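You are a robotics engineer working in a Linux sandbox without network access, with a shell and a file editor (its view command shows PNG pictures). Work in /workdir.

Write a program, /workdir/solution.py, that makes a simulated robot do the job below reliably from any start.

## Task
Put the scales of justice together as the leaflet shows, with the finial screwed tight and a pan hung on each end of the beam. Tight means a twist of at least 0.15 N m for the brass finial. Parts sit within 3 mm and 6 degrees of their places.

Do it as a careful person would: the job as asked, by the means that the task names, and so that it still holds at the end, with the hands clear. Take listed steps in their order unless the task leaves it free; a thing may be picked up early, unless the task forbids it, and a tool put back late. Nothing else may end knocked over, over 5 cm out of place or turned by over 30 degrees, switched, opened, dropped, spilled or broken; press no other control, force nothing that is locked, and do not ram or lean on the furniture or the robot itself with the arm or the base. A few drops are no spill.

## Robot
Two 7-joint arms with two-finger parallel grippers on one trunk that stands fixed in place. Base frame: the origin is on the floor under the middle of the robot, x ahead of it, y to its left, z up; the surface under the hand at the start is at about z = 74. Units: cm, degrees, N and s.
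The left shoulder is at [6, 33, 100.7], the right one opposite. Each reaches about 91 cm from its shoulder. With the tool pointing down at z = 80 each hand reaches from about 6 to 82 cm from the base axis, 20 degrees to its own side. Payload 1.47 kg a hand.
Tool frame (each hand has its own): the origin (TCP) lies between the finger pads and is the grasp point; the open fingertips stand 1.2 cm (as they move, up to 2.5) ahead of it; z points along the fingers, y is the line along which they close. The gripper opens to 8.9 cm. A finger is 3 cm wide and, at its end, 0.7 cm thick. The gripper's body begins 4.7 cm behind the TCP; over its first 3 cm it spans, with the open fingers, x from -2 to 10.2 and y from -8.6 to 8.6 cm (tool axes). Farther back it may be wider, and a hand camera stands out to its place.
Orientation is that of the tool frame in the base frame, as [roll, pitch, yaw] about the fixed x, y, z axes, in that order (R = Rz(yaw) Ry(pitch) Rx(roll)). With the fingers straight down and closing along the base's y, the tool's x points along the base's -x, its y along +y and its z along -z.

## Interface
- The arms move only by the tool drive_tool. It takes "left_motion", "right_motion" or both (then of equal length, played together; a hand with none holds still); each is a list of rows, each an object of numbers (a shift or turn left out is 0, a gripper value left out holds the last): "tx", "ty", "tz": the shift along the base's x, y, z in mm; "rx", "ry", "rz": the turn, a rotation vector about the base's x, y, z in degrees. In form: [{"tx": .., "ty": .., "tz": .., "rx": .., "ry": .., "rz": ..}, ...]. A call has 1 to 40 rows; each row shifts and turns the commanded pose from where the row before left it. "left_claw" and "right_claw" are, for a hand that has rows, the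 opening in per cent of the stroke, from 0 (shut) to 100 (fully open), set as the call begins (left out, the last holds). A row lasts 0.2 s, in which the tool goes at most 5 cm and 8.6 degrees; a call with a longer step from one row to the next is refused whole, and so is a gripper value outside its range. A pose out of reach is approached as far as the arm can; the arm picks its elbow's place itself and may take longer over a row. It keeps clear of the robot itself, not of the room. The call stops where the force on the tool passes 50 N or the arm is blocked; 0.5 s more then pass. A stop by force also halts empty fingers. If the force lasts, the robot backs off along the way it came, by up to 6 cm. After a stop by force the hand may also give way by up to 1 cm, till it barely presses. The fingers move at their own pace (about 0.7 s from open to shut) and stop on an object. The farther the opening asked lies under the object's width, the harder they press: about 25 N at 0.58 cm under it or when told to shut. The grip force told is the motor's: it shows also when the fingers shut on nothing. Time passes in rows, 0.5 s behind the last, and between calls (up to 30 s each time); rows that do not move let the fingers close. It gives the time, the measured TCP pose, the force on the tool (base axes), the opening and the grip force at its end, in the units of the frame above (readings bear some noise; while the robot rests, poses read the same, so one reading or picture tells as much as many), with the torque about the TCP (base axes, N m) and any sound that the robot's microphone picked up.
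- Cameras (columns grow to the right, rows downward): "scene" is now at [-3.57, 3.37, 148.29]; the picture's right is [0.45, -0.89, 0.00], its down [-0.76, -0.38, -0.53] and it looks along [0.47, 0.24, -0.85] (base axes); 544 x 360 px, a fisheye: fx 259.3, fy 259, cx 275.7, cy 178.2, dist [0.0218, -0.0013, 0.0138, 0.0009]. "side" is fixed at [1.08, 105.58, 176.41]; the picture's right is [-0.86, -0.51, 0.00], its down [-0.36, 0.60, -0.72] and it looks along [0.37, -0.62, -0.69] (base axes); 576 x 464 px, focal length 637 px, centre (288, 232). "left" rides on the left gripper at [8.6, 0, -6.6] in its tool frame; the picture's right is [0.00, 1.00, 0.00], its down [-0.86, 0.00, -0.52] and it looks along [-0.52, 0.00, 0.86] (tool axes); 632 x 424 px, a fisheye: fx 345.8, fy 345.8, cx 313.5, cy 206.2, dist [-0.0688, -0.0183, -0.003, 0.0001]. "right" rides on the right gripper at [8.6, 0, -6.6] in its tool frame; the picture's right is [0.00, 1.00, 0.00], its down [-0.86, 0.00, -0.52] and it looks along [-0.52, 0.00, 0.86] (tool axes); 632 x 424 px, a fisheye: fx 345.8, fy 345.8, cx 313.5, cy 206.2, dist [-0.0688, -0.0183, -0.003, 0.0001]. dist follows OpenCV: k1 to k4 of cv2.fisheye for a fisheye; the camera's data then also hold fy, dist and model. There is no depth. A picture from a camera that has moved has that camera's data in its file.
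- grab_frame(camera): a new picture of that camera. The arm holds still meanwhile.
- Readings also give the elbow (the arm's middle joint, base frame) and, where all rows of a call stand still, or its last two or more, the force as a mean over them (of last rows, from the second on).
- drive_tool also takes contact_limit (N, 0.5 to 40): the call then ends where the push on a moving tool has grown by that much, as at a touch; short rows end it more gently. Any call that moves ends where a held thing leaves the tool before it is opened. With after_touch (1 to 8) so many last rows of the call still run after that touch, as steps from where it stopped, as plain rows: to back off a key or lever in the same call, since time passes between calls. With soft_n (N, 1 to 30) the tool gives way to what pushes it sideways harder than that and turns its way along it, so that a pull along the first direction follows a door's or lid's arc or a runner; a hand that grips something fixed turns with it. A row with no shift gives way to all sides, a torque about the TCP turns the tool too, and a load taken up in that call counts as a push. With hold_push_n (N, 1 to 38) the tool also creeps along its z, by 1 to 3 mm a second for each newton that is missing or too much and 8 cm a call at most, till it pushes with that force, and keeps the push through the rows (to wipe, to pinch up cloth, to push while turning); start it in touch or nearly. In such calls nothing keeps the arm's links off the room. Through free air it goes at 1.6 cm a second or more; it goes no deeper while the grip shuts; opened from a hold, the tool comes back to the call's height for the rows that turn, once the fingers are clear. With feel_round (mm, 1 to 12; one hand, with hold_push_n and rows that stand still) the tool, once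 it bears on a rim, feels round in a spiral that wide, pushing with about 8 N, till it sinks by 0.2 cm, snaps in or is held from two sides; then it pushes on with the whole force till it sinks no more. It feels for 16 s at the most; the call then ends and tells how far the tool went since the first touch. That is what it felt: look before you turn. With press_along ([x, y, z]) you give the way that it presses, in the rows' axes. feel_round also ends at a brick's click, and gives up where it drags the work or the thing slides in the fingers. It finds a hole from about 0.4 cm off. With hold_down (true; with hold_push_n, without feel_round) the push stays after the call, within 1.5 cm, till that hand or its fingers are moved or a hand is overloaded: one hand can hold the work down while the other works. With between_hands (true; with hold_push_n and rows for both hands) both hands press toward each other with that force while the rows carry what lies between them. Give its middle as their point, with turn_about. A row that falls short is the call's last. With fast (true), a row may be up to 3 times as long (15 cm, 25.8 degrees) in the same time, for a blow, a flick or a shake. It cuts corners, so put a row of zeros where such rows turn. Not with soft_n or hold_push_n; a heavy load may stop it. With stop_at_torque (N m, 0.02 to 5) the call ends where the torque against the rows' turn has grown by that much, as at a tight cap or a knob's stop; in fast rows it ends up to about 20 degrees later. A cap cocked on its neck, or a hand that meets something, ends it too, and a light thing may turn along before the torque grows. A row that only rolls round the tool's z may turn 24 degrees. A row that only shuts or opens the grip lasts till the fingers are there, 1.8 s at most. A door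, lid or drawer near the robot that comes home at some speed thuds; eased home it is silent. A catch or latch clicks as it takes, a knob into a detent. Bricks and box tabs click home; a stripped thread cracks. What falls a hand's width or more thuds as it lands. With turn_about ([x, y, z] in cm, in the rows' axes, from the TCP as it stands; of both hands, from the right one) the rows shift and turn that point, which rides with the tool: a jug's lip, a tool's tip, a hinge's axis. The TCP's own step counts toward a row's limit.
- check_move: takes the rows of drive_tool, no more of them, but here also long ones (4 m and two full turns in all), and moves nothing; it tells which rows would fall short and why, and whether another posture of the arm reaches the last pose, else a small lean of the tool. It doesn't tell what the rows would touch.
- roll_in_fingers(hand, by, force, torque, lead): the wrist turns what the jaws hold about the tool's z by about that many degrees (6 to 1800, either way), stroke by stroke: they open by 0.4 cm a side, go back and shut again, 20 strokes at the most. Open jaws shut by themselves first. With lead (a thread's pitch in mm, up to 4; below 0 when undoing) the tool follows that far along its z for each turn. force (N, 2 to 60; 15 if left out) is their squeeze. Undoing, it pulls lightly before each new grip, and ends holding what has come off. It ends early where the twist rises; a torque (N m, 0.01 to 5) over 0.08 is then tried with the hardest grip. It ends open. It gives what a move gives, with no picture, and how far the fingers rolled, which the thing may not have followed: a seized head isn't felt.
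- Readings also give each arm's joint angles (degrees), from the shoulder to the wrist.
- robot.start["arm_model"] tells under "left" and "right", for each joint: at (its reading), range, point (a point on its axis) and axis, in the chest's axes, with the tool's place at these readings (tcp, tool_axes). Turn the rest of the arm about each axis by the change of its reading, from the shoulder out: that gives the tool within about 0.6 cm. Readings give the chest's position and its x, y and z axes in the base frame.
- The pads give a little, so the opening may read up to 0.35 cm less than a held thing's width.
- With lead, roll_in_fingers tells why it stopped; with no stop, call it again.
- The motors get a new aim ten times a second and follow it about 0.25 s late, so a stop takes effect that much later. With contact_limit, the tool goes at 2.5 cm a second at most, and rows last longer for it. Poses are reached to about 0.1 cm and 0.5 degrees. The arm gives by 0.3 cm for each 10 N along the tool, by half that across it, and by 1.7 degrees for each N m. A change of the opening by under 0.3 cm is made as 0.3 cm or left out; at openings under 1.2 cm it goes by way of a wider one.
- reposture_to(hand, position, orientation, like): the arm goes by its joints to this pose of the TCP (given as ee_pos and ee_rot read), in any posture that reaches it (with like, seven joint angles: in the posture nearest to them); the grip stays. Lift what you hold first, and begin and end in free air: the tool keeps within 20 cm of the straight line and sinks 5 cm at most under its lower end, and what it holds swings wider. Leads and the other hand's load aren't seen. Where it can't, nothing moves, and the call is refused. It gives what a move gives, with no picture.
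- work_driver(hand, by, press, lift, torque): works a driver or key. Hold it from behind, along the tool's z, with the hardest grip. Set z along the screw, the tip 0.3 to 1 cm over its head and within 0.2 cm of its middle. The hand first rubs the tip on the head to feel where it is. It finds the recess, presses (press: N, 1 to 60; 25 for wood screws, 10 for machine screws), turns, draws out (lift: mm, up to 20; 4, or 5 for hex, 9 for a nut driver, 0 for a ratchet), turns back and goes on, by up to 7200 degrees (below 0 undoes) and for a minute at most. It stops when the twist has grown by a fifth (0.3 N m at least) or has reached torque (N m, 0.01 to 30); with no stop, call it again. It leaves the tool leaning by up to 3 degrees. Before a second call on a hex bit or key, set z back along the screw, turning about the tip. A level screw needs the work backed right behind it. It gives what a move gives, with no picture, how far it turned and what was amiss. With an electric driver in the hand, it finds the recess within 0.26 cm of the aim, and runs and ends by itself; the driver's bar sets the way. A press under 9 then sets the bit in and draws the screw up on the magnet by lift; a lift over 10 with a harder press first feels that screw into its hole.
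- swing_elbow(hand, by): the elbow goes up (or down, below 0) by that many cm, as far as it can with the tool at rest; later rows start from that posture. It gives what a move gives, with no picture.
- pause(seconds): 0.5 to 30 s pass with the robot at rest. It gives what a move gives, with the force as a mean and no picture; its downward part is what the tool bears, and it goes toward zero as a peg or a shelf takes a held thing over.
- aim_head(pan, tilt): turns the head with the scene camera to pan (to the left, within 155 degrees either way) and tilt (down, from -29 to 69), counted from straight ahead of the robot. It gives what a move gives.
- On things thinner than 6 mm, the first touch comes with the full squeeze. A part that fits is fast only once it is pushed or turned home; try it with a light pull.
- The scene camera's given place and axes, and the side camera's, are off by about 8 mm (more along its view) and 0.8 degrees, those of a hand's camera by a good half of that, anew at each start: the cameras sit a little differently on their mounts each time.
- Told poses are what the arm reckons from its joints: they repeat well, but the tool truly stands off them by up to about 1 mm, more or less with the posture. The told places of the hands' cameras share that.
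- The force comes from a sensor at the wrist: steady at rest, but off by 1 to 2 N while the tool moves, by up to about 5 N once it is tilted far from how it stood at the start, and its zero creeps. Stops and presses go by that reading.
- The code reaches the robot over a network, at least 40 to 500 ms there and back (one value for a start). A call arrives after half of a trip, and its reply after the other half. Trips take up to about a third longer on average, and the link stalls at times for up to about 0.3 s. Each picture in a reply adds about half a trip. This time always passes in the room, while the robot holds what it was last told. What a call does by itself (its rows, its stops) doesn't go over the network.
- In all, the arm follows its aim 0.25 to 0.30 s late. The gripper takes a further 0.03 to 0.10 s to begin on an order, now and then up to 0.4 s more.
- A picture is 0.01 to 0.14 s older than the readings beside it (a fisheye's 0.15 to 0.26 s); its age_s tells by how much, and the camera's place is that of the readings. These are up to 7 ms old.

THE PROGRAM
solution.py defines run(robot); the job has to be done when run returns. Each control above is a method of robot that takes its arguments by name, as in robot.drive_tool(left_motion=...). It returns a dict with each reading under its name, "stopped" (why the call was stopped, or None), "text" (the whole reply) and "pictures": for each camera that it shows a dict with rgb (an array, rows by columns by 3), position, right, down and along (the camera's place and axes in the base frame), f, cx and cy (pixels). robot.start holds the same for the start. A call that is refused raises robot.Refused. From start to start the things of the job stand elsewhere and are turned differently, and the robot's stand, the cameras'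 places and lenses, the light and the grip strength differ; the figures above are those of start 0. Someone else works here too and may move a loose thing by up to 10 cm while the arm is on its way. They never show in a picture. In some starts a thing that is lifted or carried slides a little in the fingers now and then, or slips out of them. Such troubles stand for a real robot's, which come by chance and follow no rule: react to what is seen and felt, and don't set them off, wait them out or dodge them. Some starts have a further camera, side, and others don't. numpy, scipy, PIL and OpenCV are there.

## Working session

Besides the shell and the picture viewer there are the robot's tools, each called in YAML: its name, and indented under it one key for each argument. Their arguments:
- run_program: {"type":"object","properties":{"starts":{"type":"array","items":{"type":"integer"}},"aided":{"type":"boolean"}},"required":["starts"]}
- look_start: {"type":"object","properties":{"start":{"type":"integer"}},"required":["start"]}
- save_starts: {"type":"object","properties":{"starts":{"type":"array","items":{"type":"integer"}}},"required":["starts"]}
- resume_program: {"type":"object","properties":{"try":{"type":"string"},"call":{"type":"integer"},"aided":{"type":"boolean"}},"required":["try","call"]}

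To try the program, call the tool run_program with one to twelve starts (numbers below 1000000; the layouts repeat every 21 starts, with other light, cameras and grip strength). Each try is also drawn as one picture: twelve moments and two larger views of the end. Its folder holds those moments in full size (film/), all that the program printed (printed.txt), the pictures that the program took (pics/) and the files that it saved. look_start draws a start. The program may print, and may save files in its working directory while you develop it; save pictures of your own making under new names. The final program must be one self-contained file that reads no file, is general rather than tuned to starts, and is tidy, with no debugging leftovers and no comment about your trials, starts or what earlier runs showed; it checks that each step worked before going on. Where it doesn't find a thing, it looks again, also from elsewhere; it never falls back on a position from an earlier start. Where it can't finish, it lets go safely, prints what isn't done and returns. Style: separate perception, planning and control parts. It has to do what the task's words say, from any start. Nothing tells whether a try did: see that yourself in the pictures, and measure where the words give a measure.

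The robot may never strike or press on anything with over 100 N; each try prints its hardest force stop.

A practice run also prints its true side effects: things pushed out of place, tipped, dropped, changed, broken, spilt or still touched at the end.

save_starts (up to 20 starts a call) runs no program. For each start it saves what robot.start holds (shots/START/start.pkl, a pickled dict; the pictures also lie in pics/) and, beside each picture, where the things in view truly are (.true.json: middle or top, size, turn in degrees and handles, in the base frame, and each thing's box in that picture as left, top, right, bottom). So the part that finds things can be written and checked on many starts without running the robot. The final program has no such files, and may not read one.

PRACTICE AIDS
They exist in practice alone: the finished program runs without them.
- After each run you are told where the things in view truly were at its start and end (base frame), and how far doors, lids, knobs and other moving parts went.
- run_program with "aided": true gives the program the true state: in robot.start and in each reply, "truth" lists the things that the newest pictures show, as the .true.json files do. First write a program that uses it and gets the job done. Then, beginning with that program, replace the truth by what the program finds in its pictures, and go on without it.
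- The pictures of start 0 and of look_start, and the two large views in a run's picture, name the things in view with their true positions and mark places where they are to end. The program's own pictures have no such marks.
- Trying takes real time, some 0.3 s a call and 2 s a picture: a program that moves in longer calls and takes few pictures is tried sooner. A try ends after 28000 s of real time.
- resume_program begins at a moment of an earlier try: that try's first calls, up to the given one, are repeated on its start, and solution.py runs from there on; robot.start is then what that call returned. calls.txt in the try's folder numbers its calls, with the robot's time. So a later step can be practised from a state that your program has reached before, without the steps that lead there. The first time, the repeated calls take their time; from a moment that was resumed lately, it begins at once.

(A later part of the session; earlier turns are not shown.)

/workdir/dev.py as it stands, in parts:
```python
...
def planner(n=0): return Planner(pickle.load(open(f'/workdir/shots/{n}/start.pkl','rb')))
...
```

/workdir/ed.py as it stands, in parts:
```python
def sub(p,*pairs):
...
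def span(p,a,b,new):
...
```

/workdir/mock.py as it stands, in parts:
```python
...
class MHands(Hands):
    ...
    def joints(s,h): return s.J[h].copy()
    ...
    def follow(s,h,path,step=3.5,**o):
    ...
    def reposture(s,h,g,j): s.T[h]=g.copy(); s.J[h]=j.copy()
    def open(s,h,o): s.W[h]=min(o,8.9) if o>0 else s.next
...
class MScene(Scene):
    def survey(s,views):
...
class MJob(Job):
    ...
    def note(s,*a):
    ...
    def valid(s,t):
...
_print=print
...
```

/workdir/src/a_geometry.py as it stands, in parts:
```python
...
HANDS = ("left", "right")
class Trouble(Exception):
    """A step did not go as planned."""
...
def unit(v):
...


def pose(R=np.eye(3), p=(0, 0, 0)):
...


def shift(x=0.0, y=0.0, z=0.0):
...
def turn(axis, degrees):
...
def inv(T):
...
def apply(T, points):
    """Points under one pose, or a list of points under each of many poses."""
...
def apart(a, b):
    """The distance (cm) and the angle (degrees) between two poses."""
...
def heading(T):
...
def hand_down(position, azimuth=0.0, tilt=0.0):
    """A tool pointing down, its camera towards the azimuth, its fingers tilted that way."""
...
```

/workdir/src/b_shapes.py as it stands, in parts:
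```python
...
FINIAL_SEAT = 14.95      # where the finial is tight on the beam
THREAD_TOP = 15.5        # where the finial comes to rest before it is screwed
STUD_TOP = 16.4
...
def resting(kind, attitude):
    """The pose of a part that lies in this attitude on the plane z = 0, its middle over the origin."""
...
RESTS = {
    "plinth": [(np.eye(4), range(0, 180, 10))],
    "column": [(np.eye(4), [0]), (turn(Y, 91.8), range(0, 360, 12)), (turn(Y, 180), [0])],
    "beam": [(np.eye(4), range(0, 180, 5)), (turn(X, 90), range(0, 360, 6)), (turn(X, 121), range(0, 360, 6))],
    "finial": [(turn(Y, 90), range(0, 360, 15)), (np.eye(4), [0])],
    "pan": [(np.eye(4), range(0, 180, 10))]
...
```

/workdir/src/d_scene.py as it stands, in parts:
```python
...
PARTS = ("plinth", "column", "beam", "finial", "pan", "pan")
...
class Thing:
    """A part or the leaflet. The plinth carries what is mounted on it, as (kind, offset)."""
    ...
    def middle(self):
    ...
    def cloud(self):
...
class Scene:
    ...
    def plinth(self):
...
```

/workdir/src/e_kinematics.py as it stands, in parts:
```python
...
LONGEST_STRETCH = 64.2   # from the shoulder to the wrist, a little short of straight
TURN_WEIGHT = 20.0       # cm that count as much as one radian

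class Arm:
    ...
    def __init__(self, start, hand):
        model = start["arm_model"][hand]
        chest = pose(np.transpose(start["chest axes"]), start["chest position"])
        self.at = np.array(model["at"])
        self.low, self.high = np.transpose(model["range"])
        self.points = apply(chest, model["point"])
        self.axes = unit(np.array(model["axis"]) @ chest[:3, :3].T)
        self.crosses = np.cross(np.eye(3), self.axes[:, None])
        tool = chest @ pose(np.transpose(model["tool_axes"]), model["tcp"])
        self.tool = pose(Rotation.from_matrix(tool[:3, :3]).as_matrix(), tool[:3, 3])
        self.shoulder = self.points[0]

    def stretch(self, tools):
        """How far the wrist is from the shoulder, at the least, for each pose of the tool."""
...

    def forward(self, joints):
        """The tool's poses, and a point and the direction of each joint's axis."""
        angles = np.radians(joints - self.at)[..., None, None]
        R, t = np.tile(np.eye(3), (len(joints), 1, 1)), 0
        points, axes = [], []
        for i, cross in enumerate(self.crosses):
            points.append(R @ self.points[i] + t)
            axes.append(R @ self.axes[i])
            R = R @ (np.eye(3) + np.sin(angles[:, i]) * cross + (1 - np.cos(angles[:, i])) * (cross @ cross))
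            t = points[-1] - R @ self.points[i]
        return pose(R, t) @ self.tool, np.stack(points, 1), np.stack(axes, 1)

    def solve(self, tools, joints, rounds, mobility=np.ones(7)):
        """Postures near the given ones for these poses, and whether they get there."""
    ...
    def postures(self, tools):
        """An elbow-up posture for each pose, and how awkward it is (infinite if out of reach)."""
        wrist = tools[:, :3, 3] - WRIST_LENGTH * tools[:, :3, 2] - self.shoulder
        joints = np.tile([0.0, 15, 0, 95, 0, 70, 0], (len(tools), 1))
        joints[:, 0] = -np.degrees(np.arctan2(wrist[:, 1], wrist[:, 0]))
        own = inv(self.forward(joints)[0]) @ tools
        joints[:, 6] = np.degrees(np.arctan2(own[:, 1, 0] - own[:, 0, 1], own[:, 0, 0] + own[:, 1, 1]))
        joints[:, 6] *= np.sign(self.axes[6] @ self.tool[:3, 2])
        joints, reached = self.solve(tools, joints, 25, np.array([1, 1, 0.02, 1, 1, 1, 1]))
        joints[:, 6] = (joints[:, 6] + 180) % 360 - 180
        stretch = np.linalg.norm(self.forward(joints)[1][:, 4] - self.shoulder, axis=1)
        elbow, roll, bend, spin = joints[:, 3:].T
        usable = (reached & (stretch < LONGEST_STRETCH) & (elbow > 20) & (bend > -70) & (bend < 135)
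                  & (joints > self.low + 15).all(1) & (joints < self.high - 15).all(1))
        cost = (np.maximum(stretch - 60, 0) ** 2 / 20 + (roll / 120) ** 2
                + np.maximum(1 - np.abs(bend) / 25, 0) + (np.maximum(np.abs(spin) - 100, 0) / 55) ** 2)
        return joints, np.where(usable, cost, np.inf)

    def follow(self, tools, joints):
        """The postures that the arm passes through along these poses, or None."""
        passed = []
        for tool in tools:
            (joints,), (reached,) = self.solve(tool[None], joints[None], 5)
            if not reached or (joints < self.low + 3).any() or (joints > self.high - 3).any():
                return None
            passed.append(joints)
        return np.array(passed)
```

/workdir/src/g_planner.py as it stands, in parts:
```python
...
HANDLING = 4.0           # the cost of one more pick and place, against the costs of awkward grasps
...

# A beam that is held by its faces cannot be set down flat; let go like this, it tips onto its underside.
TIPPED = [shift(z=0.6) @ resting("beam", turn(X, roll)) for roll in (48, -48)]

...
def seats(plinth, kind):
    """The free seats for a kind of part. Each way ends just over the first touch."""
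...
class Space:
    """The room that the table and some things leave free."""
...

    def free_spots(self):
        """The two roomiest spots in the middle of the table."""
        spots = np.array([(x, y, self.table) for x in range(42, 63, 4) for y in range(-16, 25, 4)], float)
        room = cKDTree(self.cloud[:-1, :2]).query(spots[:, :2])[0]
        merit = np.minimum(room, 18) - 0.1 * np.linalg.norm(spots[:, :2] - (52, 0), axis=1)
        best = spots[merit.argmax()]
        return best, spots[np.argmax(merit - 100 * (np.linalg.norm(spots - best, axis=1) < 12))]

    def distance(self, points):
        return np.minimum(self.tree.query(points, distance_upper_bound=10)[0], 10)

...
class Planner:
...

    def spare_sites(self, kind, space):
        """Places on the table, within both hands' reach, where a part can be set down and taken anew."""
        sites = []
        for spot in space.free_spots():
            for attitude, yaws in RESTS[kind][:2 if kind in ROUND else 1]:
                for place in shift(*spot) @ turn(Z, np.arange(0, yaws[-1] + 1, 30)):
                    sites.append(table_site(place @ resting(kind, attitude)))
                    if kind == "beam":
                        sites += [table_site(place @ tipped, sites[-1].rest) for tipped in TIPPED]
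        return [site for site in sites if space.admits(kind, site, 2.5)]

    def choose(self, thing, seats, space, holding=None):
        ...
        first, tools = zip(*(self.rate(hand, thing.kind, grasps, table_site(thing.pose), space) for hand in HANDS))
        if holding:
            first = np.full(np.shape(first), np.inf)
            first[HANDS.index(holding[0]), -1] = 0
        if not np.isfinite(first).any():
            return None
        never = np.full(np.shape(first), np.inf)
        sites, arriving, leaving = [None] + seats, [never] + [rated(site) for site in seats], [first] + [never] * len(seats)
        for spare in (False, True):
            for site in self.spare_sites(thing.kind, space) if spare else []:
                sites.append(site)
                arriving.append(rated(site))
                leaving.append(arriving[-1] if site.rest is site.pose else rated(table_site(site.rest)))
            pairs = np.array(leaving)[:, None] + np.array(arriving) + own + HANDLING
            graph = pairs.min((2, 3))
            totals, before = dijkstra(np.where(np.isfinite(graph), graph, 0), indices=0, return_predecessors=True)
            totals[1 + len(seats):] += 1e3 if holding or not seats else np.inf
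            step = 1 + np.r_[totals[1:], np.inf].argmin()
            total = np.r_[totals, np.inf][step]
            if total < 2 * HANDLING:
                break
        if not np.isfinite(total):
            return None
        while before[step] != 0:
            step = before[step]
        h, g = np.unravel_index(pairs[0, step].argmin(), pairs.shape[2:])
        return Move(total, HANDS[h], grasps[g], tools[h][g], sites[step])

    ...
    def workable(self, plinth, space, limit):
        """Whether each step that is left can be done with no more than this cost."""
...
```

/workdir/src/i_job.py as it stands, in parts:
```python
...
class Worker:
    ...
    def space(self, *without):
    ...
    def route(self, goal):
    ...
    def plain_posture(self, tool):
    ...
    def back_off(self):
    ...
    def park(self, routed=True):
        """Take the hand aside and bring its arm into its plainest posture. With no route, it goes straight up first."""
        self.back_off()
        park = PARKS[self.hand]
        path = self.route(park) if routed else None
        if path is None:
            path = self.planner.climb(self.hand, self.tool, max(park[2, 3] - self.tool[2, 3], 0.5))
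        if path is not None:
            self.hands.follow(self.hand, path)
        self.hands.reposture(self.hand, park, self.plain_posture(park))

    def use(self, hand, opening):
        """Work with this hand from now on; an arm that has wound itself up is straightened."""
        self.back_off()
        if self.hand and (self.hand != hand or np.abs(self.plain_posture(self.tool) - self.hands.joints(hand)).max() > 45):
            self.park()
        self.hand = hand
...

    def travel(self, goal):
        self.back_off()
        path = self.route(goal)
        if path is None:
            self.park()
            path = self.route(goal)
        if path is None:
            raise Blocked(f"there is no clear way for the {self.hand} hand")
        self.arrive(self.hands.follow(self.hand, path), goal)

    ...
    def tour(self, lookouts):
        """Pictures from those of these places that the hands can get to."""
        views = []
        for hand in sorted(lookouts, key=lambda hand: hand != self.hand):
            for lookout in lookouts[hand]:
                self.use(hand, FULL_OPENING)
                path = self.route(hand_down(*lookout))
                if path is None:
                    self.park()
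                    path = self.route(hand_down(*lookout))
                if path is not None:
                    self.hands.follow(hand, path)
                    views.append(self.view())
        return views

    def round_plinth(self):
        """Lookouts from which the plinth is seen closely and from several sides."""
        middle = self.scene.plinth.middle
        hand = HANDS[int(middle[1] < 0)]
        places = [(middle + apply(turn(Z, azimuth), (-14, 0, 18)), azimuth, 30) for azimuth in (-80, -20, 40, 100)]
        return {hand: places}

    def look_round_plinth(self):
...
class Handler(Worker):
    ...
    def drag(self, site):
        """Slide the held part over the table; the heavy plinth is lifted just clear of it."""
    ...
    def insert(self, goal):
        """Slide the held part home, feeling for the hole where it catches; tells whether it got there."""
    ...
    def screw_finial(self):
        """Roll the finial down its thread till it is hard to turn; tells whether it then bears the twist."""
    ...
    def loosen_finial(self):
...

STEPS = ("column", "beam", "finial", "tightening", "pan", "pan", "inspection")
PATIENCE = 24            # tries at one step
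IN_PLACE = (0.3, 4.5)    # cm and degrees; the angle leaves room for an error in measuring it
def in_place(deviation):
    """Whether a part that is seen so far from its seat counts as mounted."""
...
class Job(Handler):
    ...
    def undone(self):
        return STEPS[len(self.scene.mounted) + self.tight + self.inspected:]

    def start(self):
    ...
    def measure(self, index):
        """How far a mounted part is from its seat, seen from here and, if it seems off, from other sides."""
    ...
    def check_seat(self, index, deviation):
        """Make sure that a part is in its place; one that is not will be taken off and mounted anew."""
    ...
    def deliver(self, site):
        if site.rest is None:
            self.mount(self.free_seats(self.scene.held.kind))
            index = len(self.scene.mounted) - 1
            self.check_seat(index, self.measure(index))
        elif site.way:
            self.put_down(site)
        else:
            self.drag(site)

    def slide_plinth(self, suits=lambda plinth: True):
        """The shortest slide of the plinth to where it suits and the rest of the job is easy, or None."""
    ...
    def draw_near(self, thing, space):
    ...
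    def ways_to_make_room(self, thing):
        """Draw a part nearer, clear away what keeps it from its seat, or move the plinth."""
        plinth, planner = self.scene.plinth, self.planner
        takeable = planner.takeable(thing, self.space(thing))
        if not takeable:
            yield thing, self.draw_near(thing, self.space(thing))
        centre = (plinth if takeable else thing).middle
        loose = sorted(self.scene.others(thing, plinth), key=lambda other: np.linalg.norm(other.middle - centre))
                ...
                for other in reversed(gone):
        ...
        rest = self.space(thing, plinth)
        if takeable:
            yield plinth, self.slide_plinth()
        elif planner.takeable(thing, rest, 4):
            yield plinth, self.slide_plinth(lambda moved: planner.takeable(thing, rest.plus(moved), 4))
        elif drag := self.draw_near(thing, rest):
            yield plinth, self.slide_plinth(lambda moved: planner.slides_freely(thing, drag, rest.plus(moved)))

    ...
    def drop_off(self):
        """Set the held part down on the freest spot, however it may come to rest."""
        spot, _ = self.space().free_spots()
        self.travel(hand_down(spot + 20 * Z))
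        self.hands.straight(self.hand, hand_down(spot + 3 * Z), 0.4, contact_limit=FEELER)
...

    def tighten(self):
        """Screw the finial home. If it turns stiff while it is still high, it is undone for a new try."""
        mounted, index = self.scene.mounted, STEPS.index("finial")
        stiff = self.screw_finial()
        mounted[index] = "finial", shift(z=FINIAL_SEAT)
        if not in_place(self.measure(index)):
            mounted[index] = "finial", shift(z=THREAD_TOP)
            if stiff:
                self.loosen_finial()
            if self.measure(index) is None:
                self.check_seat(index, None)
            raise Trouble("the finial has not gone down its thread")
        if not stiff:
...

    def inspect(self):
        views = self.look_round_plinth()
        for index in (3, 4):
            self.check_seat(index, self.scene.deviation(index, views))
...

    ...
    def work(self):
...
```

View /workdir/v/a.png

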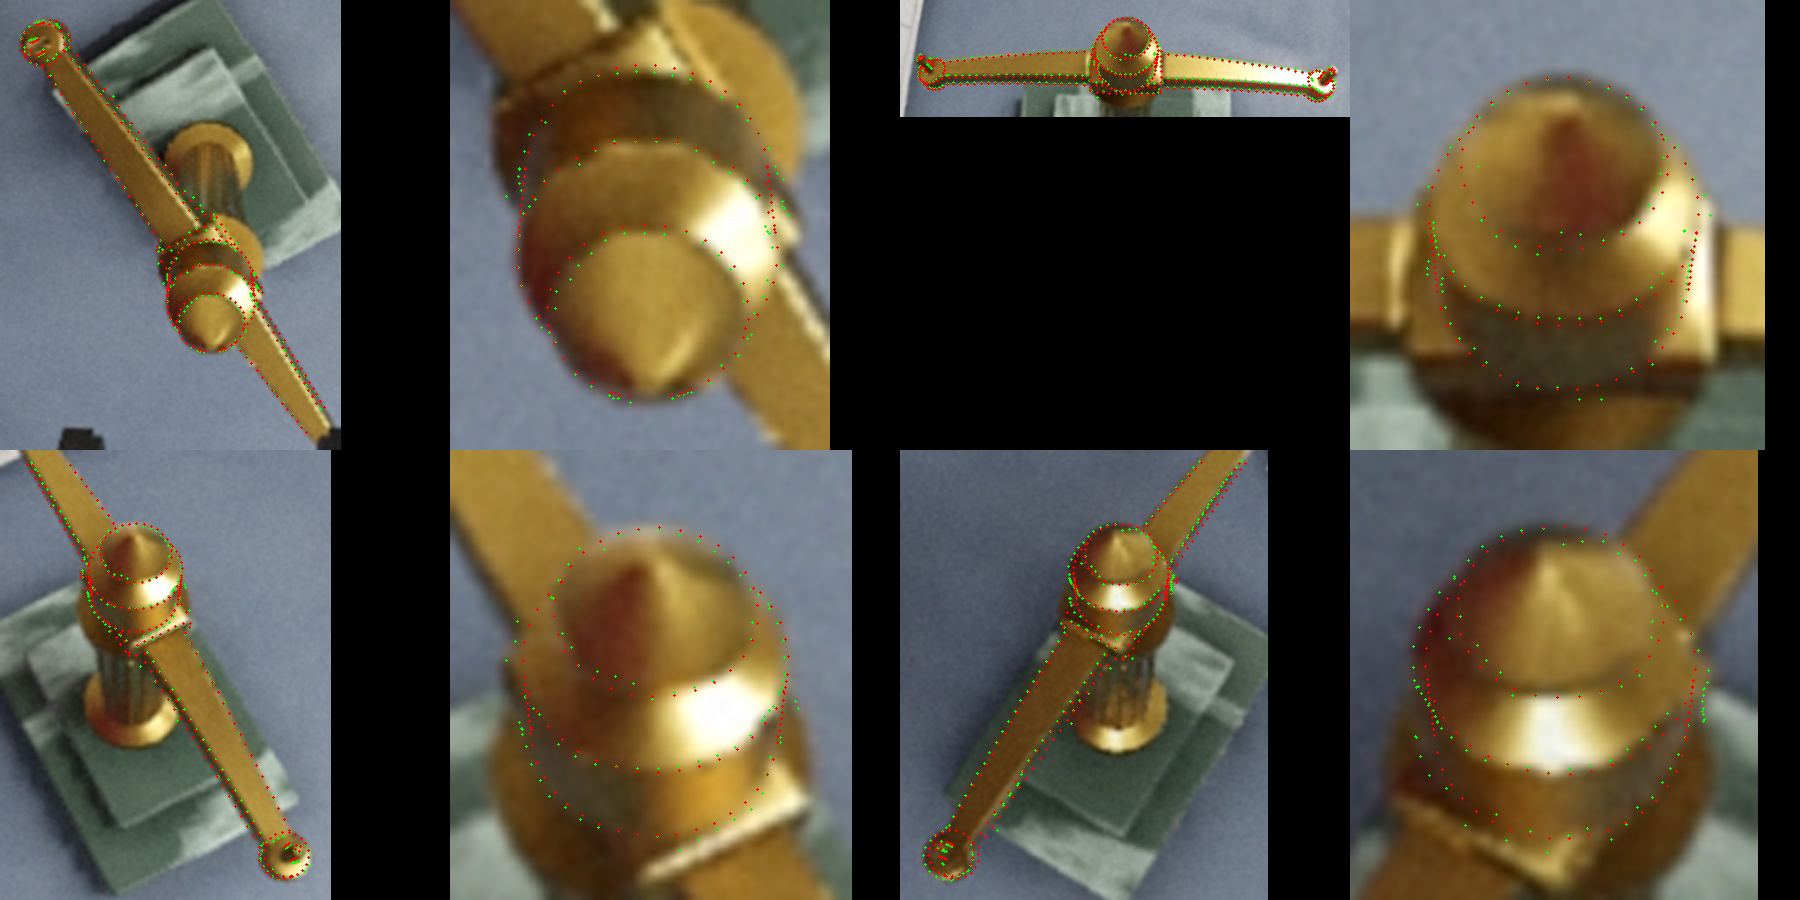

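```bash
cd /workdir && cat runs/024_start38/printed.txt | head -5; n=$(grep -n "not seen in its place" runs/024_start38/out.txt | head -1 | cut -d: -f1); sed -n "$((n-62)),$((n+110))p" runs/024_start38/out.txt | grep -v "^  route\|deviation.*beam\|drive {'[a-z]*_motion': [0-9]*} " | sed -e "s/'\(left\|right\)_motion'/\1/; s/, / /g" | cut -c1-200
```

```text
finial DROP | finial DROP | finial DROP | finial is not where it was | pan is not seen in its place | The scales are put together.
VERDICT OK [0.17 1.  ]
   #281 t=793 drive {left: 1 'left_claw': 0.0} -> p[68.77 8.62 84.09] r[-179.9 0.0 -90.5] F[0.1 -0.7 0.4] T-0.01 w2.20 J[9 50 20 66 -16 66 -61] 
  view 62 call 284
  locate_held (0.2s) [60.15 44.83 83.88] yaw 103.1 lean 1.0 in tool [-0.14 -0.12 10.38] fit 0.73
  _confirm (0.2s) plinth True [65.29 30.76 74.  ] yaw 109.7 lean 0.0 fit 0.72 rise 0.16
  _confirm (0.1s) plinth True [65.29 30.76 74.  ] yaw 109.8 lean 0.0 fit 0.71 rise 0.16
   #285 t=802 drive {left: 1 'contact_limit': 6.0} -> p[60.55 44.77 94.4] r[179.6 0.5 25.5] F[-0.1 -0.6 -0.1] T-0.01 w2.20 J[-12 18 0 97 0 65 13] 
   #286 t=804 drive {left: 11 'contact_limit': 6.0} -> p[61.87 40.95 94.43] r[179.6 0.5 25.5] F[-0.1 -0.4 -0.1] T-0.01 w2.16 J[-10 19 1 96 0 65 17] 
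  view 63 call 288
  locate_held (0.2s) [61.72 40.93 84.1 ] yaw 105.5 lean 0.2 in tool [-0.02 -0.11 10.29] fit 0.69
  _confirm (0.2s) plinth True [65.29 30.71 74.  ] yaw 109.8 lean 0.0 fit 0.70 rise 0.15
  _confirm (0.1s) plinth True [65.29 30.71 74.  ] yaw 109.8 lean 0.0 fit 0.70 rise 0.15
   #289 t=808 drive {left: 1 'contact_limit': 6.0} -> p[61.76 40.91 94.26] r[179.6 0.6 29.5] F[-0.3 -0.7 -0.1] T-0.01 w2.16 J[-9 19 1 96 0 65 21] 
   #290 t=810 drive {left: 7 'contact_limit': 6.0} -> p[62.55 38.78 94.29] r[179.6 0.5 29.4] F[0.2 -0.4 -0.2] T-0.01 w2.16 J[-7 20 2 95 0 66 24] 
  view 64 call 292
  locate_held (0.3s) [62.53 38.77 84.21] yaw 110.1 lean 0.7 in tool [ 0.09 -0.03 10.06] fit 0.73
  _confirm (0.1s) plinth True [65.29 30.68 74.  ] yaw 109.7 lean 0.0 fit 0.68 rise 0.13
  _confirm (0.2s) plinth True [65.28 30.67 74.  ] yaw 109.4 lean 0.0 fit 0.67 rise 0.13
   #293 t=813 drive {left: 1 'contact_limit': 6.0} -> p[62.33 38.6 94.08] r[-180.0 -0.1 29.0] F[-0.1 -0.5 -0.2] T0.0 w2.16 J[-7 20 2 96 -1 64 24] 
   #294 t=814 drive {left: 4 'contact_limit': 6.0} -> p[62.34 38.64 93.47] r[-180.0 0.0 29.0] F[0.3 -0.6 -0.1] T0.0 w2.16 J[-7 20 2 97 -1 64 24] 
  view 65 call 296
  locate_held (0.2s) [62.32 38.72 83.32] yaw 108.7 lean 0.7 in tool [ 0.01 -0.07 10.17] fit 0.71
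  _confirm (0.1s) plinth True [65.3  30.69 74.  ] yaw 109.4 lean 0.0 fit 0.67 rise 0.15
  _confirm (0.1s) plinth True [65.3  30.69 74.  ] yaw 109.6 lean 0.0 fit 0.67 rise 0.15
   #297 t=817 drive {left: 1 'contact_limit': 6.0} -> p[62.53 38.84 93.61] r[179.6 0.6 30.0] F[0.1 -0.7 0.0] T0.0 w2.16 J[-7 20 2 95 0 64 24] 
   #298 t=819 drive {left: 13 'contact_limit': 3.0} -> p[62.5 38.77 92.94] r[179.6 0.6 30.0] F[-0.3 -0.7 -0.1] T0.0 w2.16 J[-7 21 1 96 0 64 24] left joints allow a turn about the tool's z of: [210.0 -
  lower (2.1s) pan over 1.32
   #299 t=830 drive {left: 1 'hold_push_n': 4 'feel_round': 4 'press_along': [0 0 -1]} -> p[62.3 38.84 91.63] r[179.7 0.7 29.8] F[0.2 -0.8 1.0] T0.0 w2.04 J[-7 21 1 98 0 62 24] left joints allow a tur
   #300 t=831 drive {left: 1 'left_claw': 40.4} -> p[62.3 38.85 91.62] r[179.7 0.7 29.8] F[0.1 -0.5 0.3] T0.0 w3.56 J[-7 21 1 98 0 62 24] 
  view 66 call 303
  _confirm (0.2s) plinth True [64.91 30.8  74.  ] yaw 107.0 lean 0.0 fit 0.60 rise 0.06
  _confirm (0.1s) plinth True [64.9  30.82 74.  ] yaw 106.8 lean 0.0 fit 0.64 rise 0.10
  deviation (0.0s) pan [ 0.12  0.06 -0.34] yaw -10.8 lean 0.8 fit 0.77
   #304 t=837 drive {left: 1 'left_claw': 100.0} -> p[62.37 38.92 99.6] r[179.7 0.7 29.8] F[0.0 -0.6 0.2] T-0.01 w8.84 J[-7 18 1 88 0 74 24] 
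  view 67 call 307
  view 68 call 310
  view 69 call 313
   #315 t=856 repos {'hand': 'left' 'position': [44.0 52.0 108.0]} -> p[44.0 52.02 108.02] r[179.9 0.0 0.1] F[-0.1 -0.8 0.3] T0.0 w8.84 J[-28 -10 1 110 0 81 -27] 
   #317 t=863 repos {'hand': 'left' 'position': [44.0 52.0 108.0]} -> p[44.0 52.02 108.02] r[179.9 0.0 0.1] F[-0.1 -0.8 0.5] T0.0 w8.84 J[-28 -10 1 110 0 81 -27] 
  _confirm (0.3s) plinth True [64.96 30.84 74.  ] yaw 106.8 lean 0.0 fit 0.73 rise -0.00
  _confirm (0.3s) plinth True [64.96 30.84 74.  ] yaw 106.8 lean 0.0 fit 0.74 rise 0.00
  deviation (0.1s) pan [ 0.   -0.09  0.1 ] yaw -9.1 lean 0.3 fit 0.87
the pan is not seen in its place
  choose (2.7s) pan cost 5.4 left w2.20 tool [62.55 39.04 91.74] tilt 0 -> seat [62.52 38.98 81.45] yaw 106.7 lean 0.0
   #318 t=873 drive {left: 1 'left_claw': 40.4} -> p[44.0 52.02 108.02] r[179.9 0.0 0.1] F[0.0 -0.7 0.4] T0.0 w3.64 J[-28 -10 1 110 0 81 -27] 
  view 70 call 321
  _confirm (0.1s) pan True [62.58 39.   81.75] yaw 98.8 lean 0.5 fit 0.89 rise 0.00
   #323 t=883 drive {left: 17 'contact_limit': 6.0} -> p[62.7 39.11 91.84] r[179.8 0.5 8.6] F[0.0 -0.6 0.6] T0.0 w3.64 J[-14 22 10 96 -4 62 5] 
   #324 t=884 drive {left: 1 'left_claw': 0.0} -> p[62.71 39.11 91.86] r[179.8 0.5 8.6] F[0.0 -0.8 0.7] T0.0 w2.20 J[-14 22 10 96 -4 62 5] 
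  view 71 call 331
  locate_held (0.2s) [60.43 45.09 83.78] yaw -75.0 lean 1.1 in tool [-0.25 -0.14 10.48] fit 0.74
  _confirm (0.2s) plinth True [64.94 30.89 74.  ] yaw 106.9 lean 0.0 fit 0.71 rise 0.15
  _confirm (0.1s) plinth True [64.95 30.89 74.  ] yaw 107.0 lean 0.0 fit 0.70 rise 0.15
   #332 t=895 drive {left: 1 'contact_limit': 6.0} -> p[60.99 45.21 94.49] r[179.3 0.7 18.2] F[-0.1 -0.7 -0.1] T-0.01 w2.20 J[-18 20 6 95 -1 66 6] 
   #333 t=898 drive {left: 11 'contact_limit': 6.0} -> p[62.21 41.31 94.53] r[179.3 0.7 18.1] F[0.1 -0.6 -0.2] T0.0 w2.20 J[-15 20 7 94 -2 66 11] 
  view 72 call 335
  locate_held (0.2s) [61.89 41.18 84.16] yaw -73.4 lean 0.3 in tool [-0.21 -0.09 10.37] fit 0.75
  _confirm (0.2s) plinth True [64.92 30.83 74.  ] yaw 106.9 lean 0.0 fit 0.66 rise 0.13
  _confirm (0.1s) plinth True [64.92 30.83 74.  ] yaw 107.0 lean 0.0 fit 0.67 rise 0.13
   #336 t=902 drive {left: 7 'contact_limit': 6.0} -> p[62.79 39.05 94.37] r[179.3 0.7 18.1] F[0.0 -0.5 0.0] T-0.01 w2.20 J[-13 21 8 94 -2 66 13] 
  view 73 call 338
  locate_held (0.2s) [62.51 38.93 84.02] yaw -73.0 lean 0.3 in tool [-0.19 -0.08 10.37] fit 0.74
  _confirm (0.2s) plinth True [64.93 30.83 74.  ] yaw 106.8 lean 0.0 fit 0.65 rise 0.14
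  _confirm (0.1s) plinth True [64.92 30.82 74.  ] yaw 106.5 lean 0.0 fit 0.66 rise 0.14
   #339 t=905 drive {left: 4 'contact_limit': 6.0} -> p[62.81 39.05 93.81] r[179.8 0.7 17.6] F[-0.3 -0.7 -0.4] T-0.01 w2.20 J[-13 21 8 94 -3 66 13] 
  view 74 call 341
  locate_held (0.2s) [62.52 39.01 83.51] yaw -73.2 lean 0.2 in tool [-0.18 -0.07 10.32] fit 0.75
  _confirm (0.1s) plinth True [64.93 30.84 74.  ] yaw 106.5 lean 0.0 fit 0.65 rise 0.14
  _confirm (0.1s) plinth True [64.91 30.82 74.  ] yaw 106.3 lean 0.0 fit 0.62 rise 0.12
   #342 t=908 drive {left: 1 'contact_limit': 6.0} -> p[62.7 39.03 93.74] r[179.8 0.2 17.6] F[0.0 -0.6 -0.1] T-0.01 w2.20 J[-13 21 8 95 -3 64 13] 
   #343 t=911 drive {left: 13 'contact_limit': 3.0} -> p[62.71 39.04 91.85] r[179.8 0.2 17.6] F[-0.1 -0.5 0.6] T0.0 w2.20 J[-13 22 8 97 -3 62 14] left joints allow a turn about the tool's z of: [220.0
  lower (3.6s) pan over 0.08
   #344 t=912 drive {left: 1 'left_claw': 40.4} -> p[62.7 39.04 91.84] r[179.8 0.2 17.6] F[-0.1 -0.5 0.5] T0.0 w3.60 J[-13 22 8 97 -3 62 14] 
  view 75 call 347
  _confirm (0.1s) plinth True [64.91 30.82 74.  ] yaw 106.2 lean 0.0 fit 0.66 rise 0.08
  _confirm (0.1s) plinth True [64.91 30.82 74.  ] yaw 106.1 lean 0.0 fit 0.66 rise 0.08
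  deviation (0.0s) pan [ 0.07  0.04 -0.14] yaw 0.7 lean 0.4 fit 0.71
the pan sits 1.6 mm and 0.8 degrees from its place
   #348 t=918 drive {left: 1 'left_claw': 100.0} -> p[62.75 38.98 99.87] r[179.8 0.2 17.7] F[-0.1 -0.5 0.4] T0.0 w8.88 J[-12 19 8 87 -2 74 13] 
  view 76 call 351
  view 77 call 354
  view 78 call 357
   #359 t=937 repos {'hand': 'left' 'position': [44.0 52.0 108.0]} -> p[43.98 52.0 107.98] r[179.9 0.1 0.0] F[0.0 -0.6 0.6] T0.0 w8.88 J[-27 -10 0 110 0 81 -27] 
   #361 t=944 repos {'hand': 'left' 'position': [44.0 52.0 108.0]} -> p[43.98 51.98 108.01] r[179.9 0.0 0.0] F[0.0 -0.6 0.5] T0.0 w8.88 J[-27 -10 1 110 0 81 -27] 
  _confirm (0.3s) plinth True [64.93 30.84 74.  ] yaw 106.2 lean 0.0 fit 0.71 rise 0.05
  _confirm (0.3s) plinth True [64.93 30.84 74.  ] yaw 106.3 lean 0.0 fit 0.71 rise 0.05
  deviation (0.1s) pan [ 0.    0.11 -0.08] yaw 1.6 lean 0.1 fit 0.91
the pan sits 1.3 mm and 1.6 degrees from its place
  deviation (0.1s) pan [-0.03 -0.09  0.01] yaw 0.6 lean 0.3 fit 0.88
the pan sits 0.9 mm and 0.7 degrees from its place
   #363 t=952 repos {'hand': 'left' 'position': [44.0 52.0 108.0]} -> p[43.98 51.98 108.01] r[179.9 0.0 0.0] F[0.1 -0.6 0.7] T0.0 w8.88 J[-27 -10 1 110 0 81 -27] 
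The scales are put together.
```

```bash
cd /workdir && cat src/a_geometry.py | sed -n 1,108p && cat ed.py
```

```text
"""Put the scales of justice together: column, beam, finial and two pans.

Perception fits known shapes to the hand cameras' pictures, planning chooses
grasps and clear paths for both arms, and control carries them out and checks
each step by touch and by sight.  Lengths are in cm; poses are 4 x 4 matrices.
"""

from collections import Counter, namedtuple

import cv2
import numpy as np
from scipy.ndimage import map_coordinates, uniform_filter
from scipy.sparse.csgraph import dijkstra
from scipy.spatial import cKDTree
from scipy.spatial.transform import Rotation

HANDS = ("left", "right")


class Trouble(Exception):
    """A step did not go as planned."""


class Surprise(Trouble):
    """A thing is no longer where it was."""


class Blocked(Trouble):
    """No way leads to a pose."""


# ---------------------------------------------------------------------------
# Geometry
# ---------------------------------------------------------------------------

X, Y, Z = np.eye(3)


def unit(v):
    v = np.asarray(v, float)
    return v / (np.linalg.norm(v, axis=-1, keepdims=True) + 1e-12)


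def pose(R=np.eye(3), p=(0, 0, 0)):
    T = np.zeros(np.broadcast_shapes(np.shape(R)[:-2], np.shape(p)[:-1]) + (4, 4))
    T[..., :3, :3], T[..., :3, 3], T[..., 3, 3] = R, p, 1
    return T


def shift(x=0.0, y=0.0, z=0.0):
    return pose(p=(x, y, z))


def turn(axis, degrees):
    return pose(Rotation.from_rotvec(np.multiply.outer(np.radians(degrees), unit(axis))).as_matrix())


def inv(T):
    return np.linalg.inv(T)


def apply(T, points):
    """Points under one pose, or a list of points under each of many poses."""
    moved = np.asarray(points, float) @ np.swapaxes(T[..., :3, :3], -1, -2)
    return moved + (T[:3, 3] if T.ndim == 2 else T[..., None, :3, 3])


def twist(v):
    """The pose for a shift (cm) and a rotation vector (rad)."""
    return pose(Rotation.from_rotvec(v[..., 3:]).as_matrix(), v[..., :3])


def rotation_vector(start, end):
    """The turn from one pose to another about the base's axes, in degrees."""
    return Rotation.from_matrix(end[:3, :3] @ start[:3, :3].T).as_rotvec(degrees=True)


def apart(a, b):
    """The distance (cm) and the angle (degrees) between two poses."""
    return np.linalg.norm(a[:3, 3] - b[:3, 3]), np.linalg.norm(rotation_vector(a, b))


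def between(a, b, shares):
    """Poses on the straight way from a to b."""
    turns = Rotation.from_rotvec(np.multiply.outer(shares, rotation_vector(a, b)), degrees=True).as_matrix()
    return pose(turns @ a[:3, :3], a[:3, 3] + np.multiply.outer(shares, b[:3, 3] - a[:3, 3]))


def line(a, b, step=1.5):
    """Closely spaced poses from a to b, without a itself."""
    distance, angle = apart(a, b)
    return between(a, b, np.linspace(0, 1, 2 + int(max(distance / step, angle / 6)))[1:])


def lean(T):
    """The angle between a pose's z axis and the vertical, in degrees."""
    return np.degrees(np.arccos(np.clip(T[..., 2, 2], -1, 1)))


def heading(T):
    return np.degrees(np.arctan2(T[1, 0], T[0, 0]))


def hand_down(position, azimuth=0.0, tilt=0.0):
    """A tool pointing down, its camera towards the azimuth, its fingers tilted that way."""
    return shift(*position) @ turn(Z, azimuth) @ turn(Y, -tilt) @ turn(X, 180)


def sub(p,*pairs):
    s=open('/workdir/src/'+p).read()
    for a,b in pairs:
        assert s.count(a)==1,(p,a,s.count(a)); s=s.replace(a,b)
    open('/workdir/src/'+p,'w').write(s)
def span(p,a,b,new):
    s=open('/workdir/src/'+p).read(); i=s.index(a); j=s.index(b,i) if b else len(s); open('/workdir/src/'+p,'w').write(s[:i]+new+s[j:])
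```

```bash
cd /workdir && python3 - <<'E'
from ed import *
sub('b_shapes.py',("THREAD_TOP = 15.5        #","THREAD_TOP = 15.45       #"))
sub('e_kinematics.py',
("TURN_WEIGHT = 20.0 ","COLUMN_ROOM = (14, 23)   # how far the wrist keeps from the upright base of its own arm and of the other one\nTURN_WEIGHT = 20.0 "),
('''        self.shoulder = self.points[0]
''','''        self.shoulder = self.points[0]
        self.bases = np.array([self.shoulder, apply(chest, start["arm_model"][HANDS[hand == "left"]]["point"][0])])
'''),
('''    def forward(self, joints):''','''    def crowding(self, joints):
        """How far the wrist reaches into the room round the arms' bases, for each posture."""
        spans = self.forward(joints)[1][:, [4, 6], None] - self.bases
        return (COLUMN_ROOM - np.linalg.norm(spans[..., :2], axis=-1)).max((1, 2))

    def forward(self, joints):'''),
('''(bend > -70) & (bend < 135)
                  & (joints > self.low + 15).all(1) & (joints < self.high - 15).all(1))''','''(bend > -70) & (bend < 135)
                  & (joints > self.low + 15).all(1) & (joints < self.high - 15).all(1) & (self.crowding(joints) < 0))'''),
('''        passed = []
        for tool in tools:
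            (joints,), (reached,) = self.solve(tool[None], joints[None], 5)
            if not reached or (joints < self.low + 3).any() or (joints > self.high - 3).any():
                return None
            passed.append(joints)
        return np.array(passed)''','''        passed = [joints]
        for tool in tools:
            (joints,), (reached,) = self.solve(tool[None], joints[None], 5)
            if not reached or (joints < self.low + 3).any() or (joints > self.high - 3).any():
                return None
            passed.append(joints)
        crowding = self.crowding(np.array(passed))
        return np.array(passed[1:]) if crowding.max() < max(crowding[0], 0) + 2 else None'''))
s=open('src/e_kinematics.py').read().replace('COLUMN_ROOM = (14, 23)   #','BASE_ROOM = (14, 23)     #').replace('COLUMN_ROOM','BASE_ROOM'); open('src/e_kinematics.py','w').write(s)
span('g_planner.py','    def free_spots(self):','    def distance(self','''    def free_spots(self, zones):
        """The roomiest spot in each of these zones of the table, all well apart."""
        chosen = []
        for (x0, x1), (y0, y1) in zones:
            spots = np.array([(x, y, self.table) for x in range(x0, x1 + 1, 4) for y in range(y0, y1 + 1, 4)], float)
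            room = cKDTree(self.cloud[:-1, :2]).query(spots[:, :2])[0]
            merit = np.minimum(room, 18) - 0.1 * np.linalg.norm(spots - spots.mean(0), axis=1)
            for other in chosen:
                merit -= 100 * (np.linalg.norm(spots - other, axis=1) < 12)
            chosen.append(spots[merit.argmax()])
        return chosen

''')
sub('g_planner.py',
('''
# A beam that is held''','''
# Zones of the table, as x and y spans, in which parts are set down; both hands reach the middle.
MIDDLE = ((42, 62), (-16, 20))
SIDES = [((46, 66), (28, 48)), ((46, 66), (-32, -16)), ((46, 66), (12, 44)), ((46, 66), (-28, 0))]

# A beam that is held'''),
('''    def spare_sites(self, kind, space):
        """Places on the table, within both hands' reach, where a part can be set down and taken anew."""
        sites = []
        for spot in space.free_spots():''','''    def spare_sites(self, kind, zones, space):
        """Places in these zones of the table where a part can be set down and taken anew."""
        sites = []
        for spot in space.free_spots(zones):'''),
('''        for spare in (False, True):
            for site in self.spare_sites(thing.kind, space) if spare else []:''','''        for zones, enough in (([], 2 * HANDLING), ([MIDDLE, MIDDLE], 4 * HANDLING), (SIDES, np.inf)):
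            for site in self.spare_sites(thing.kind, zones, space):'''),
('''            totals[1 + len(seats):] += 1e3 if holding or not seats else np.inf
''','''            totals[1 + len(seats):] += (1e3 if holding else np.inf) if seats else 0
'''),
("            if total < 2 * HANDLING:","            if total < enough:"))
sub('i_job.py',
('''        if path is not None:
            self.hands.follow(self.hand, path)
        self.hands.reposture(self.hand, park, self.plain_posture(park))
''','''        if path is not None:
            self.hands.follow(self.hand, path)
        if self.tool[2, 3] < park[2, 3] - 4:
            path = self.route(shift(*5 * unit((park - self.tool)[:3, 3] * (1, 1, 0))) @ self.tool)
            if path is not None:
                self.hands.follow(self.hand, path)
            raise Trouble(f"the {self.hand} hand could not rise high enough for its arm to swing freely")
        self.hands.reposture(self.hand, park, self.plain_posture(park))
'''),
('''    def travel(self, goal):
        self.back_off()
        path = self.route(goal)
        if path is None:
            self.park()
            path = self.route(goal)
        if path is None:
''','''    def way_to(self, goal):
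        """A clear path to a pose, or None. The hand is parked first if no path leads there from where it is."""
        self.back_off()
        path = self.route(goal)
        if path is None:
            self.park()
            path = self.route(goal)
        return path

    def travel(self, goal):
        path = self.way_to(goal)
        if path is None:
'''),
('''                path = self.route(hand_down(*lookout))
                if path is None:
                    self.park()
                    path = self.route(hand_down(*lookout))
                if path is not None:''','''                path = self.way_to(hand_down(*lookout))
                if path is not None:'''),
('''        places = [(middle + apply(turn(Z, azimuth), (-14, 0, 18)), azimuth, 30) for azimuth in (-80, -20, 40, 100)]
        return {hand: places}
''','''        places = [(middle + apply(turn(Z, azimuth), (-14, 0, 18)), azimuth, 30) for azimuth in (-80, -20, 40, 100, 160)]
        costs = self.planner.arms[hand].postures(np.array([hand_down(*place) for place in places]))[1]
        return {hand: [place for place, cost in zip(places, costs) if np.isfinite(cost)][:4]}
'''),
('''STEPS = ("column", "beam", "finial", "tightening", "pan", "pan", "inspection")
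''','''FINIAL = 2               # its place among the mounted parts
'''),
('''        return STEPS[len(self.scene.mounted) + self.tight + self.inspected:]
''','''        steps = list(PARTS[1 + len(self.scene.mounted):])
        if not self.tight:
            steps.insert(len(steps) - steps.count("pan"), "tightening")
        return (*steps, "inspection") if not self.inspected else ()
'''),
('''        else:
            self.drag(site)
''','''        else:
            self.tight &= self.scene.held.kind != "plinth"       # the plinth is held by the finial, which may turn
            self.drag(site)
'''),
('''        if takeable:
            yield plinth, self.slide_plinth()
''','''        if takeable:
            if not planner.workable(plinth, self.space(*self.scene.parts), 3.5):
                yield plinth, self.slide_plinth()
            yield thing, self.draw_near(thing, self.space(thing))
'''),
("        spot, _ = self.space().free_spots()\n","        spot, = self.space().free_spots([MIDDLE])\n"),
('''        mounted, index = self.scene.mounted, STEPS.index("finial")
        stiff = self.screw_finial()
        mounted[index] = "finial", shift(z=FINIAL_SEAT)
        if not in_place(self.measure(index)):
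            mounted[index] = "finial", shift(z=THREAD_TOP)
            if stiff:
                self.loosen_finial()
            if self.measure(index) is None:
                self.check_seat(index, None)
''','''        stiff = self.screw_finial()
        self.scene.mounted[FINIAL] = "finial", shift(z=FINIAL_SEAT)
        if not in_place(self.measure(FINIAL)):
            self.scene.mounted[FINIAL] = "finial", shift(z=THREAD_TOP)
            if stiff:
                self.loosen_finial()
            if self.measure(FINIAL) is None and len(self.scene.mounted) == FINIAL + 1:
                self.check_seat(FINIAL, None)
'''),
("        for index in (3, 4):","        for index in (FINIAL + 1, FINIAL + 2):"))
E
grep -n "STEPS\b" src/*.py log.py mock.py; ./build.sh log.py; (timeout 570 python3 mock.py "[18,14]" "seed=1,drops=3,moves=2" & timeout 570 python3 mock.py "[19,17]" "seed=2,drops=3,moves=2"; wait)
```

```text
src/d_scene.py:276:IN_HAND_STEPS = np.diag([0.4, 0, 0.4, 0, 0.08, 0])[[0, 2, 4]]
src/d_scene.py:383:        nudged = nudge_match(held.kind, held.pose, Clues(view, self.leaflet, screens), pads, IN_HAND_STEPS)
18 {'seed': 1, 'drops': 3, 'moves': 2} 65s picks 10 | MOVED beam [ 67.5 -16.6  75.2] | the beam has moved | MOVED beam [ 67.5 -25.6  75.2] | the beam has moved | FALLS pan [ 62.7 -22.6  76.3] lean 107 | the pan has left the fingers | The scales are put together.
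19 {'seed': 2, 'drops': 3, 'moves': 2} 86s picks 14 | FALLS column [68.5  6.  79.5] lean 180 | the column has left the fingers | MOVED column [71.8 14.4 79.5] | the column has moved | FALLS column [69.6 13.9 75.8] lean 92 | the column has left the fingers | MOVED column [78.  17.  75.8] | the column has moved | FALLS column [74.7 24.5 75.8] lean 92 | the column has left the fingers | The scales are put together.
14 {'seed': 1, 'drops': 3, 'moves': 2} 55s picks 13 | FALLS column [76.4 30.5 75.8] lean 92 | the column has left the fingers | FALLS column [58.5 -4.6 79.5] lean 0 | the column has left the fingers | FALLS beam [ 53.5 -23.2  74.7] lean 121 | the beam has left the fingers | MOVED beam [58.3 -7.  75.2] | the beam has moved | MOVED beam [ 50.2 -11.1  75.2] | the beam has moved | The scales are put together.
17 {'seed': 2, 'drops': 3, 'moves': 2} 108s picks 15 | FALLS pan [57.1 46.6 78.3] lean 0 | the pan has left the fingers | MOVED pan [62.9 53.6 78.3] | the pan has moved | FALLS pan [67.8 52.8 76.3] lean 107 | the pan has left the fingers | MOVED pan [70.3 44.2 76.3] | the pan has moved | there is no clear way for the left hand | The scales are put together.
```

```bash
cd /workdir && cat > pans.py <<'E'
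import sys; args=sys.argv; sys.argv=['x']; __name__='m'
exec(open('/workdir/mock.py').read())
def scenario(n,seed,verbose=False):
    global print
    job=MJob(n,seed=seed,verbose=verbose); sc=job.scene; rng=job.rng
    pl=[p for p in sc.hidden if p.kind=='plinth'][0]; pl.mounted=sc.mounted; sc.hidden=[pl]
    bare=Space([sc.leaflet],74)
    if not job.planner.workable(pl,bare,6):
        mv=job.planner.drag(pl,bare,lambda m:job.planner.workable(m,bare,3.5)); pl.pose=mv.site.pose
    for k in('column','beam','finial','pan'):
        s=seats(pl,k); sc.mounted.append((k,inv(pl.pose)@s[rng.integers(len(s))].pose))
    job.tight=True; sc.survey([]); t=Thing('pan',np.eye(4))
    while True:
        a=rng.uniform(0,7); r=rng.uniform(6,22); att=RESTS['pan'][1+rng.integers(4)][0]
        t.pose=shift(*(pl.middle[:2]+r*np.array([np.cos(a),np.sin(a)])),74)@turn(Z,rng.uniform(0,360))@resting('pan',att)
        if job.valid(t) and t.middle[0]<min(pl.middle[0]+12,80): break
    sc.hidden.append(t); p0=pl.pose.copy(); at=t.middle.round(0); yaw=heading(t.pose)
    t0=time.time(); print=lambda *a: None if ' sits ' in str(a[0]) else job.note(*a)
    try: job.work()
    except Exception: job.note(traceback.format_exc())
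    print=_print
    from itertools import groupby
    _print(n,seed,'plinth',p0[:2,3].round(0),'pan',at[:2],'%.0fs picks %d plinth moved %.0f'%(time.time()-t0,job.picks,apart(p0,sc.plinth.pose)[0]),'|',' | '.join(m.strip()+('' if c==1 else ' x%d'%c) for m,c in [(m,len(list(g))) for m,g in groupby(job.notes)])[:600],flush=True)
for n,seed in eval(args[1]): scenario(n,seed,len(args)>2)
E
(timeout 560 python3 pans.py "[(n,1) for n in range(21)]" > v/p1.txt & timeout 560 python3 pans.py "[(n,2) for n in range(20,-1,-1)]" > v/p2.txt; wait); cat v/p1.txt v/p2.txt
```

```text
0 1 plinth [67. 18.] pan [60. 33.] 13s picks 2 plinth moved 0 | The scales are put together.
1 1 plinth [59. 25.] pan [44. 36.] 14s picks 2 plinth moved 0 | The scales are put together.
2 1 plinth [47. -7.] pan [ 36. -23.] 23s picks 2 plinth moved 0 | The scales are put together.
3 1 plinth [51. 32.] pan [53. 20.] 22s picks 3 plinth moved 0 | HAND HITS -1.08 way_to/park | The scales are put together.
4 1 plinth [66. 13.] pan [50. 22.] 16s picks 2 plinth moved 0 | The scales are put together.
5 1 plinth [73. 20.] pan [61. 14.] 11s picks 2 plinth moved 0 | The scales are put together.
6 1 plinth [65. 21.] pan [50. 13.] 16s picks 2 plinth moved 0 | The scales are put together.
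7 1 plinth [67.  2.] pan [53. -1.] 17s picks 2 plinth moved 0 | The scales are put together.
8 1 plinth [60. 11.] pan [58.  4.] 17s picks 3 plinth moved 4 | the finial is home and bears a twist of over 0.15 N m | The scales are put together.
9 1 plinth [57.  6.] pan [39. -8.] 17s picks 2 plinth moved 0 | The scales are put together.
10 1 plinth [67. 11.] pan [51.  4.] 15s picks 2 plinth moved 0 | The scales are put together.
11 1 plinth [64. 18.] pan [70. 31.] 91s picks 8 plinth moved 0 | The scales are put together.
12 1 plinth [67. 26.] pan [79. 33.] 26s picks 4 plinth moved 8 | the finial is home and bears a twist of over 0.15 N m | The scales are put together.
13 1 plinth [64. 11.] pan [42.  9.] 16s picks 2 plinth moved 0 | The scales are put together.
14 1 plinth [54. 12.] pan [61. 23.] 47s picks 3 plinth moved 0 | The scales are put together.
15 1 plinth [69. 12.] pan [62. -1.] 17s picks 2 plinth moved 0 | The scales are put together.
16 1 plinth [54. -8.] pan [ 40. -14.] 16s picks 2 plinth moved 0 | The scales are put together.
17 1 plinth [65. 31.] pan [72. 45.] 16s picks 2 plinth moved 0 | The scales are put together.
18 1 plinth [68.  5.] pan [49.  7.] 20s picks 3 plinth moved 0 | The scales are put together.
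19 1 plinth [36. 20.] pan [44.  2.] 19s picks 3 plinth moved 0 | The scales are put together.
20 1 plinth [64. 14.] pan [55.  3.] 23s picks 2 plinth moved 0 | HAND HITS -0.17 way_to/park | The scales are put together.
20 2 plinth [64. 14.] pan [70. 34.] 20s picks 3 plinth moved 0 | The scales are put together.
19 2 plinth [36. 20.] pan [27. 37.] 17s picks 2 plinth moved 0 | The scales are put together.
18 2 plinth [68.  5.] pan [ 59. -11.] 18s picks 2 plinth moved 0 | The scales are put together.
17 2 plinth [65. 31.] pan [72. 14.] 14s picks 2 plinth moved 0 | The scales are put together.
16 2 plinth [54. -8.] pan [ 58. -19.] 19s picks 3 plinth moved 0 | The scales are put together.
15 2 plinth [69. 12.] pan [69. 22.] 17s picks 3 plinth moved 0 | The scales are put together.
14 2 plinth [54. 12.] pan [34.  9.] 38s picks 4 plinth moved 0 | The scales are put together.
13 2 plinth [64. 11.] pan [66. -1.] 50s picks 5 plinth moved 0 | The scales are put together.
12 2 plinth [67. 26.] pan [61. 38.] 38s picks 3 plinth moved 0 | The scales are put together.
11 2 plinth [64. 18.] pan [50. 35.] 12s picks 2 plinth moved 0 | The scales are put together.
10 2 plinth [67. 11.] pan [68. -1.] 16s picks 2 plinth moved 0 | The scales are put together.
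9 2 plinth [57.  6.] pan [47. -8.] 18s picks 2 plinth moved 0 | The scales are put together.
8 2 plinth [60. 11.] pan [68. -6.] 34s picks 3 plinth moved 0 | The scales are put together.
7 2 plinth [67.  2.] pan [48. -5.] 17s picks 2 plinth moved 0 | The scales are put together.
6 2 plinth [65. 21.] pan [45. 30.] 15s picks 2 plinth moved 0 | The scales are put together.
5 2 plinth [73. 20.] pan [73. 39.] 14s picks 3 plinth moved 0 | The scales are put together.
4 2 plinth [66. 13.] pan [75. 14.] 28s picks 3 plinth moved 3 | the finial is home and bears a twist of over 0.15 N m | The scales are put together.
3 2 plinth [51. 32.] pan [39. 48.] 13s picks 2 plinth moved 0 | The scales are put together.
2 2 plinth [47. -7.] pan [28. -6.] 19s picks 2 plinth moved 0 | The scales are put together.
1 2 plinth [59. 25.] pan [48. 17.] 15s picks 2 plinth moved 0 | The scales are put together.
0 2 plinth [67. 18.] pan [57.  7.] 17s picks 2 plinth moved 0 | The scales are put together.
```

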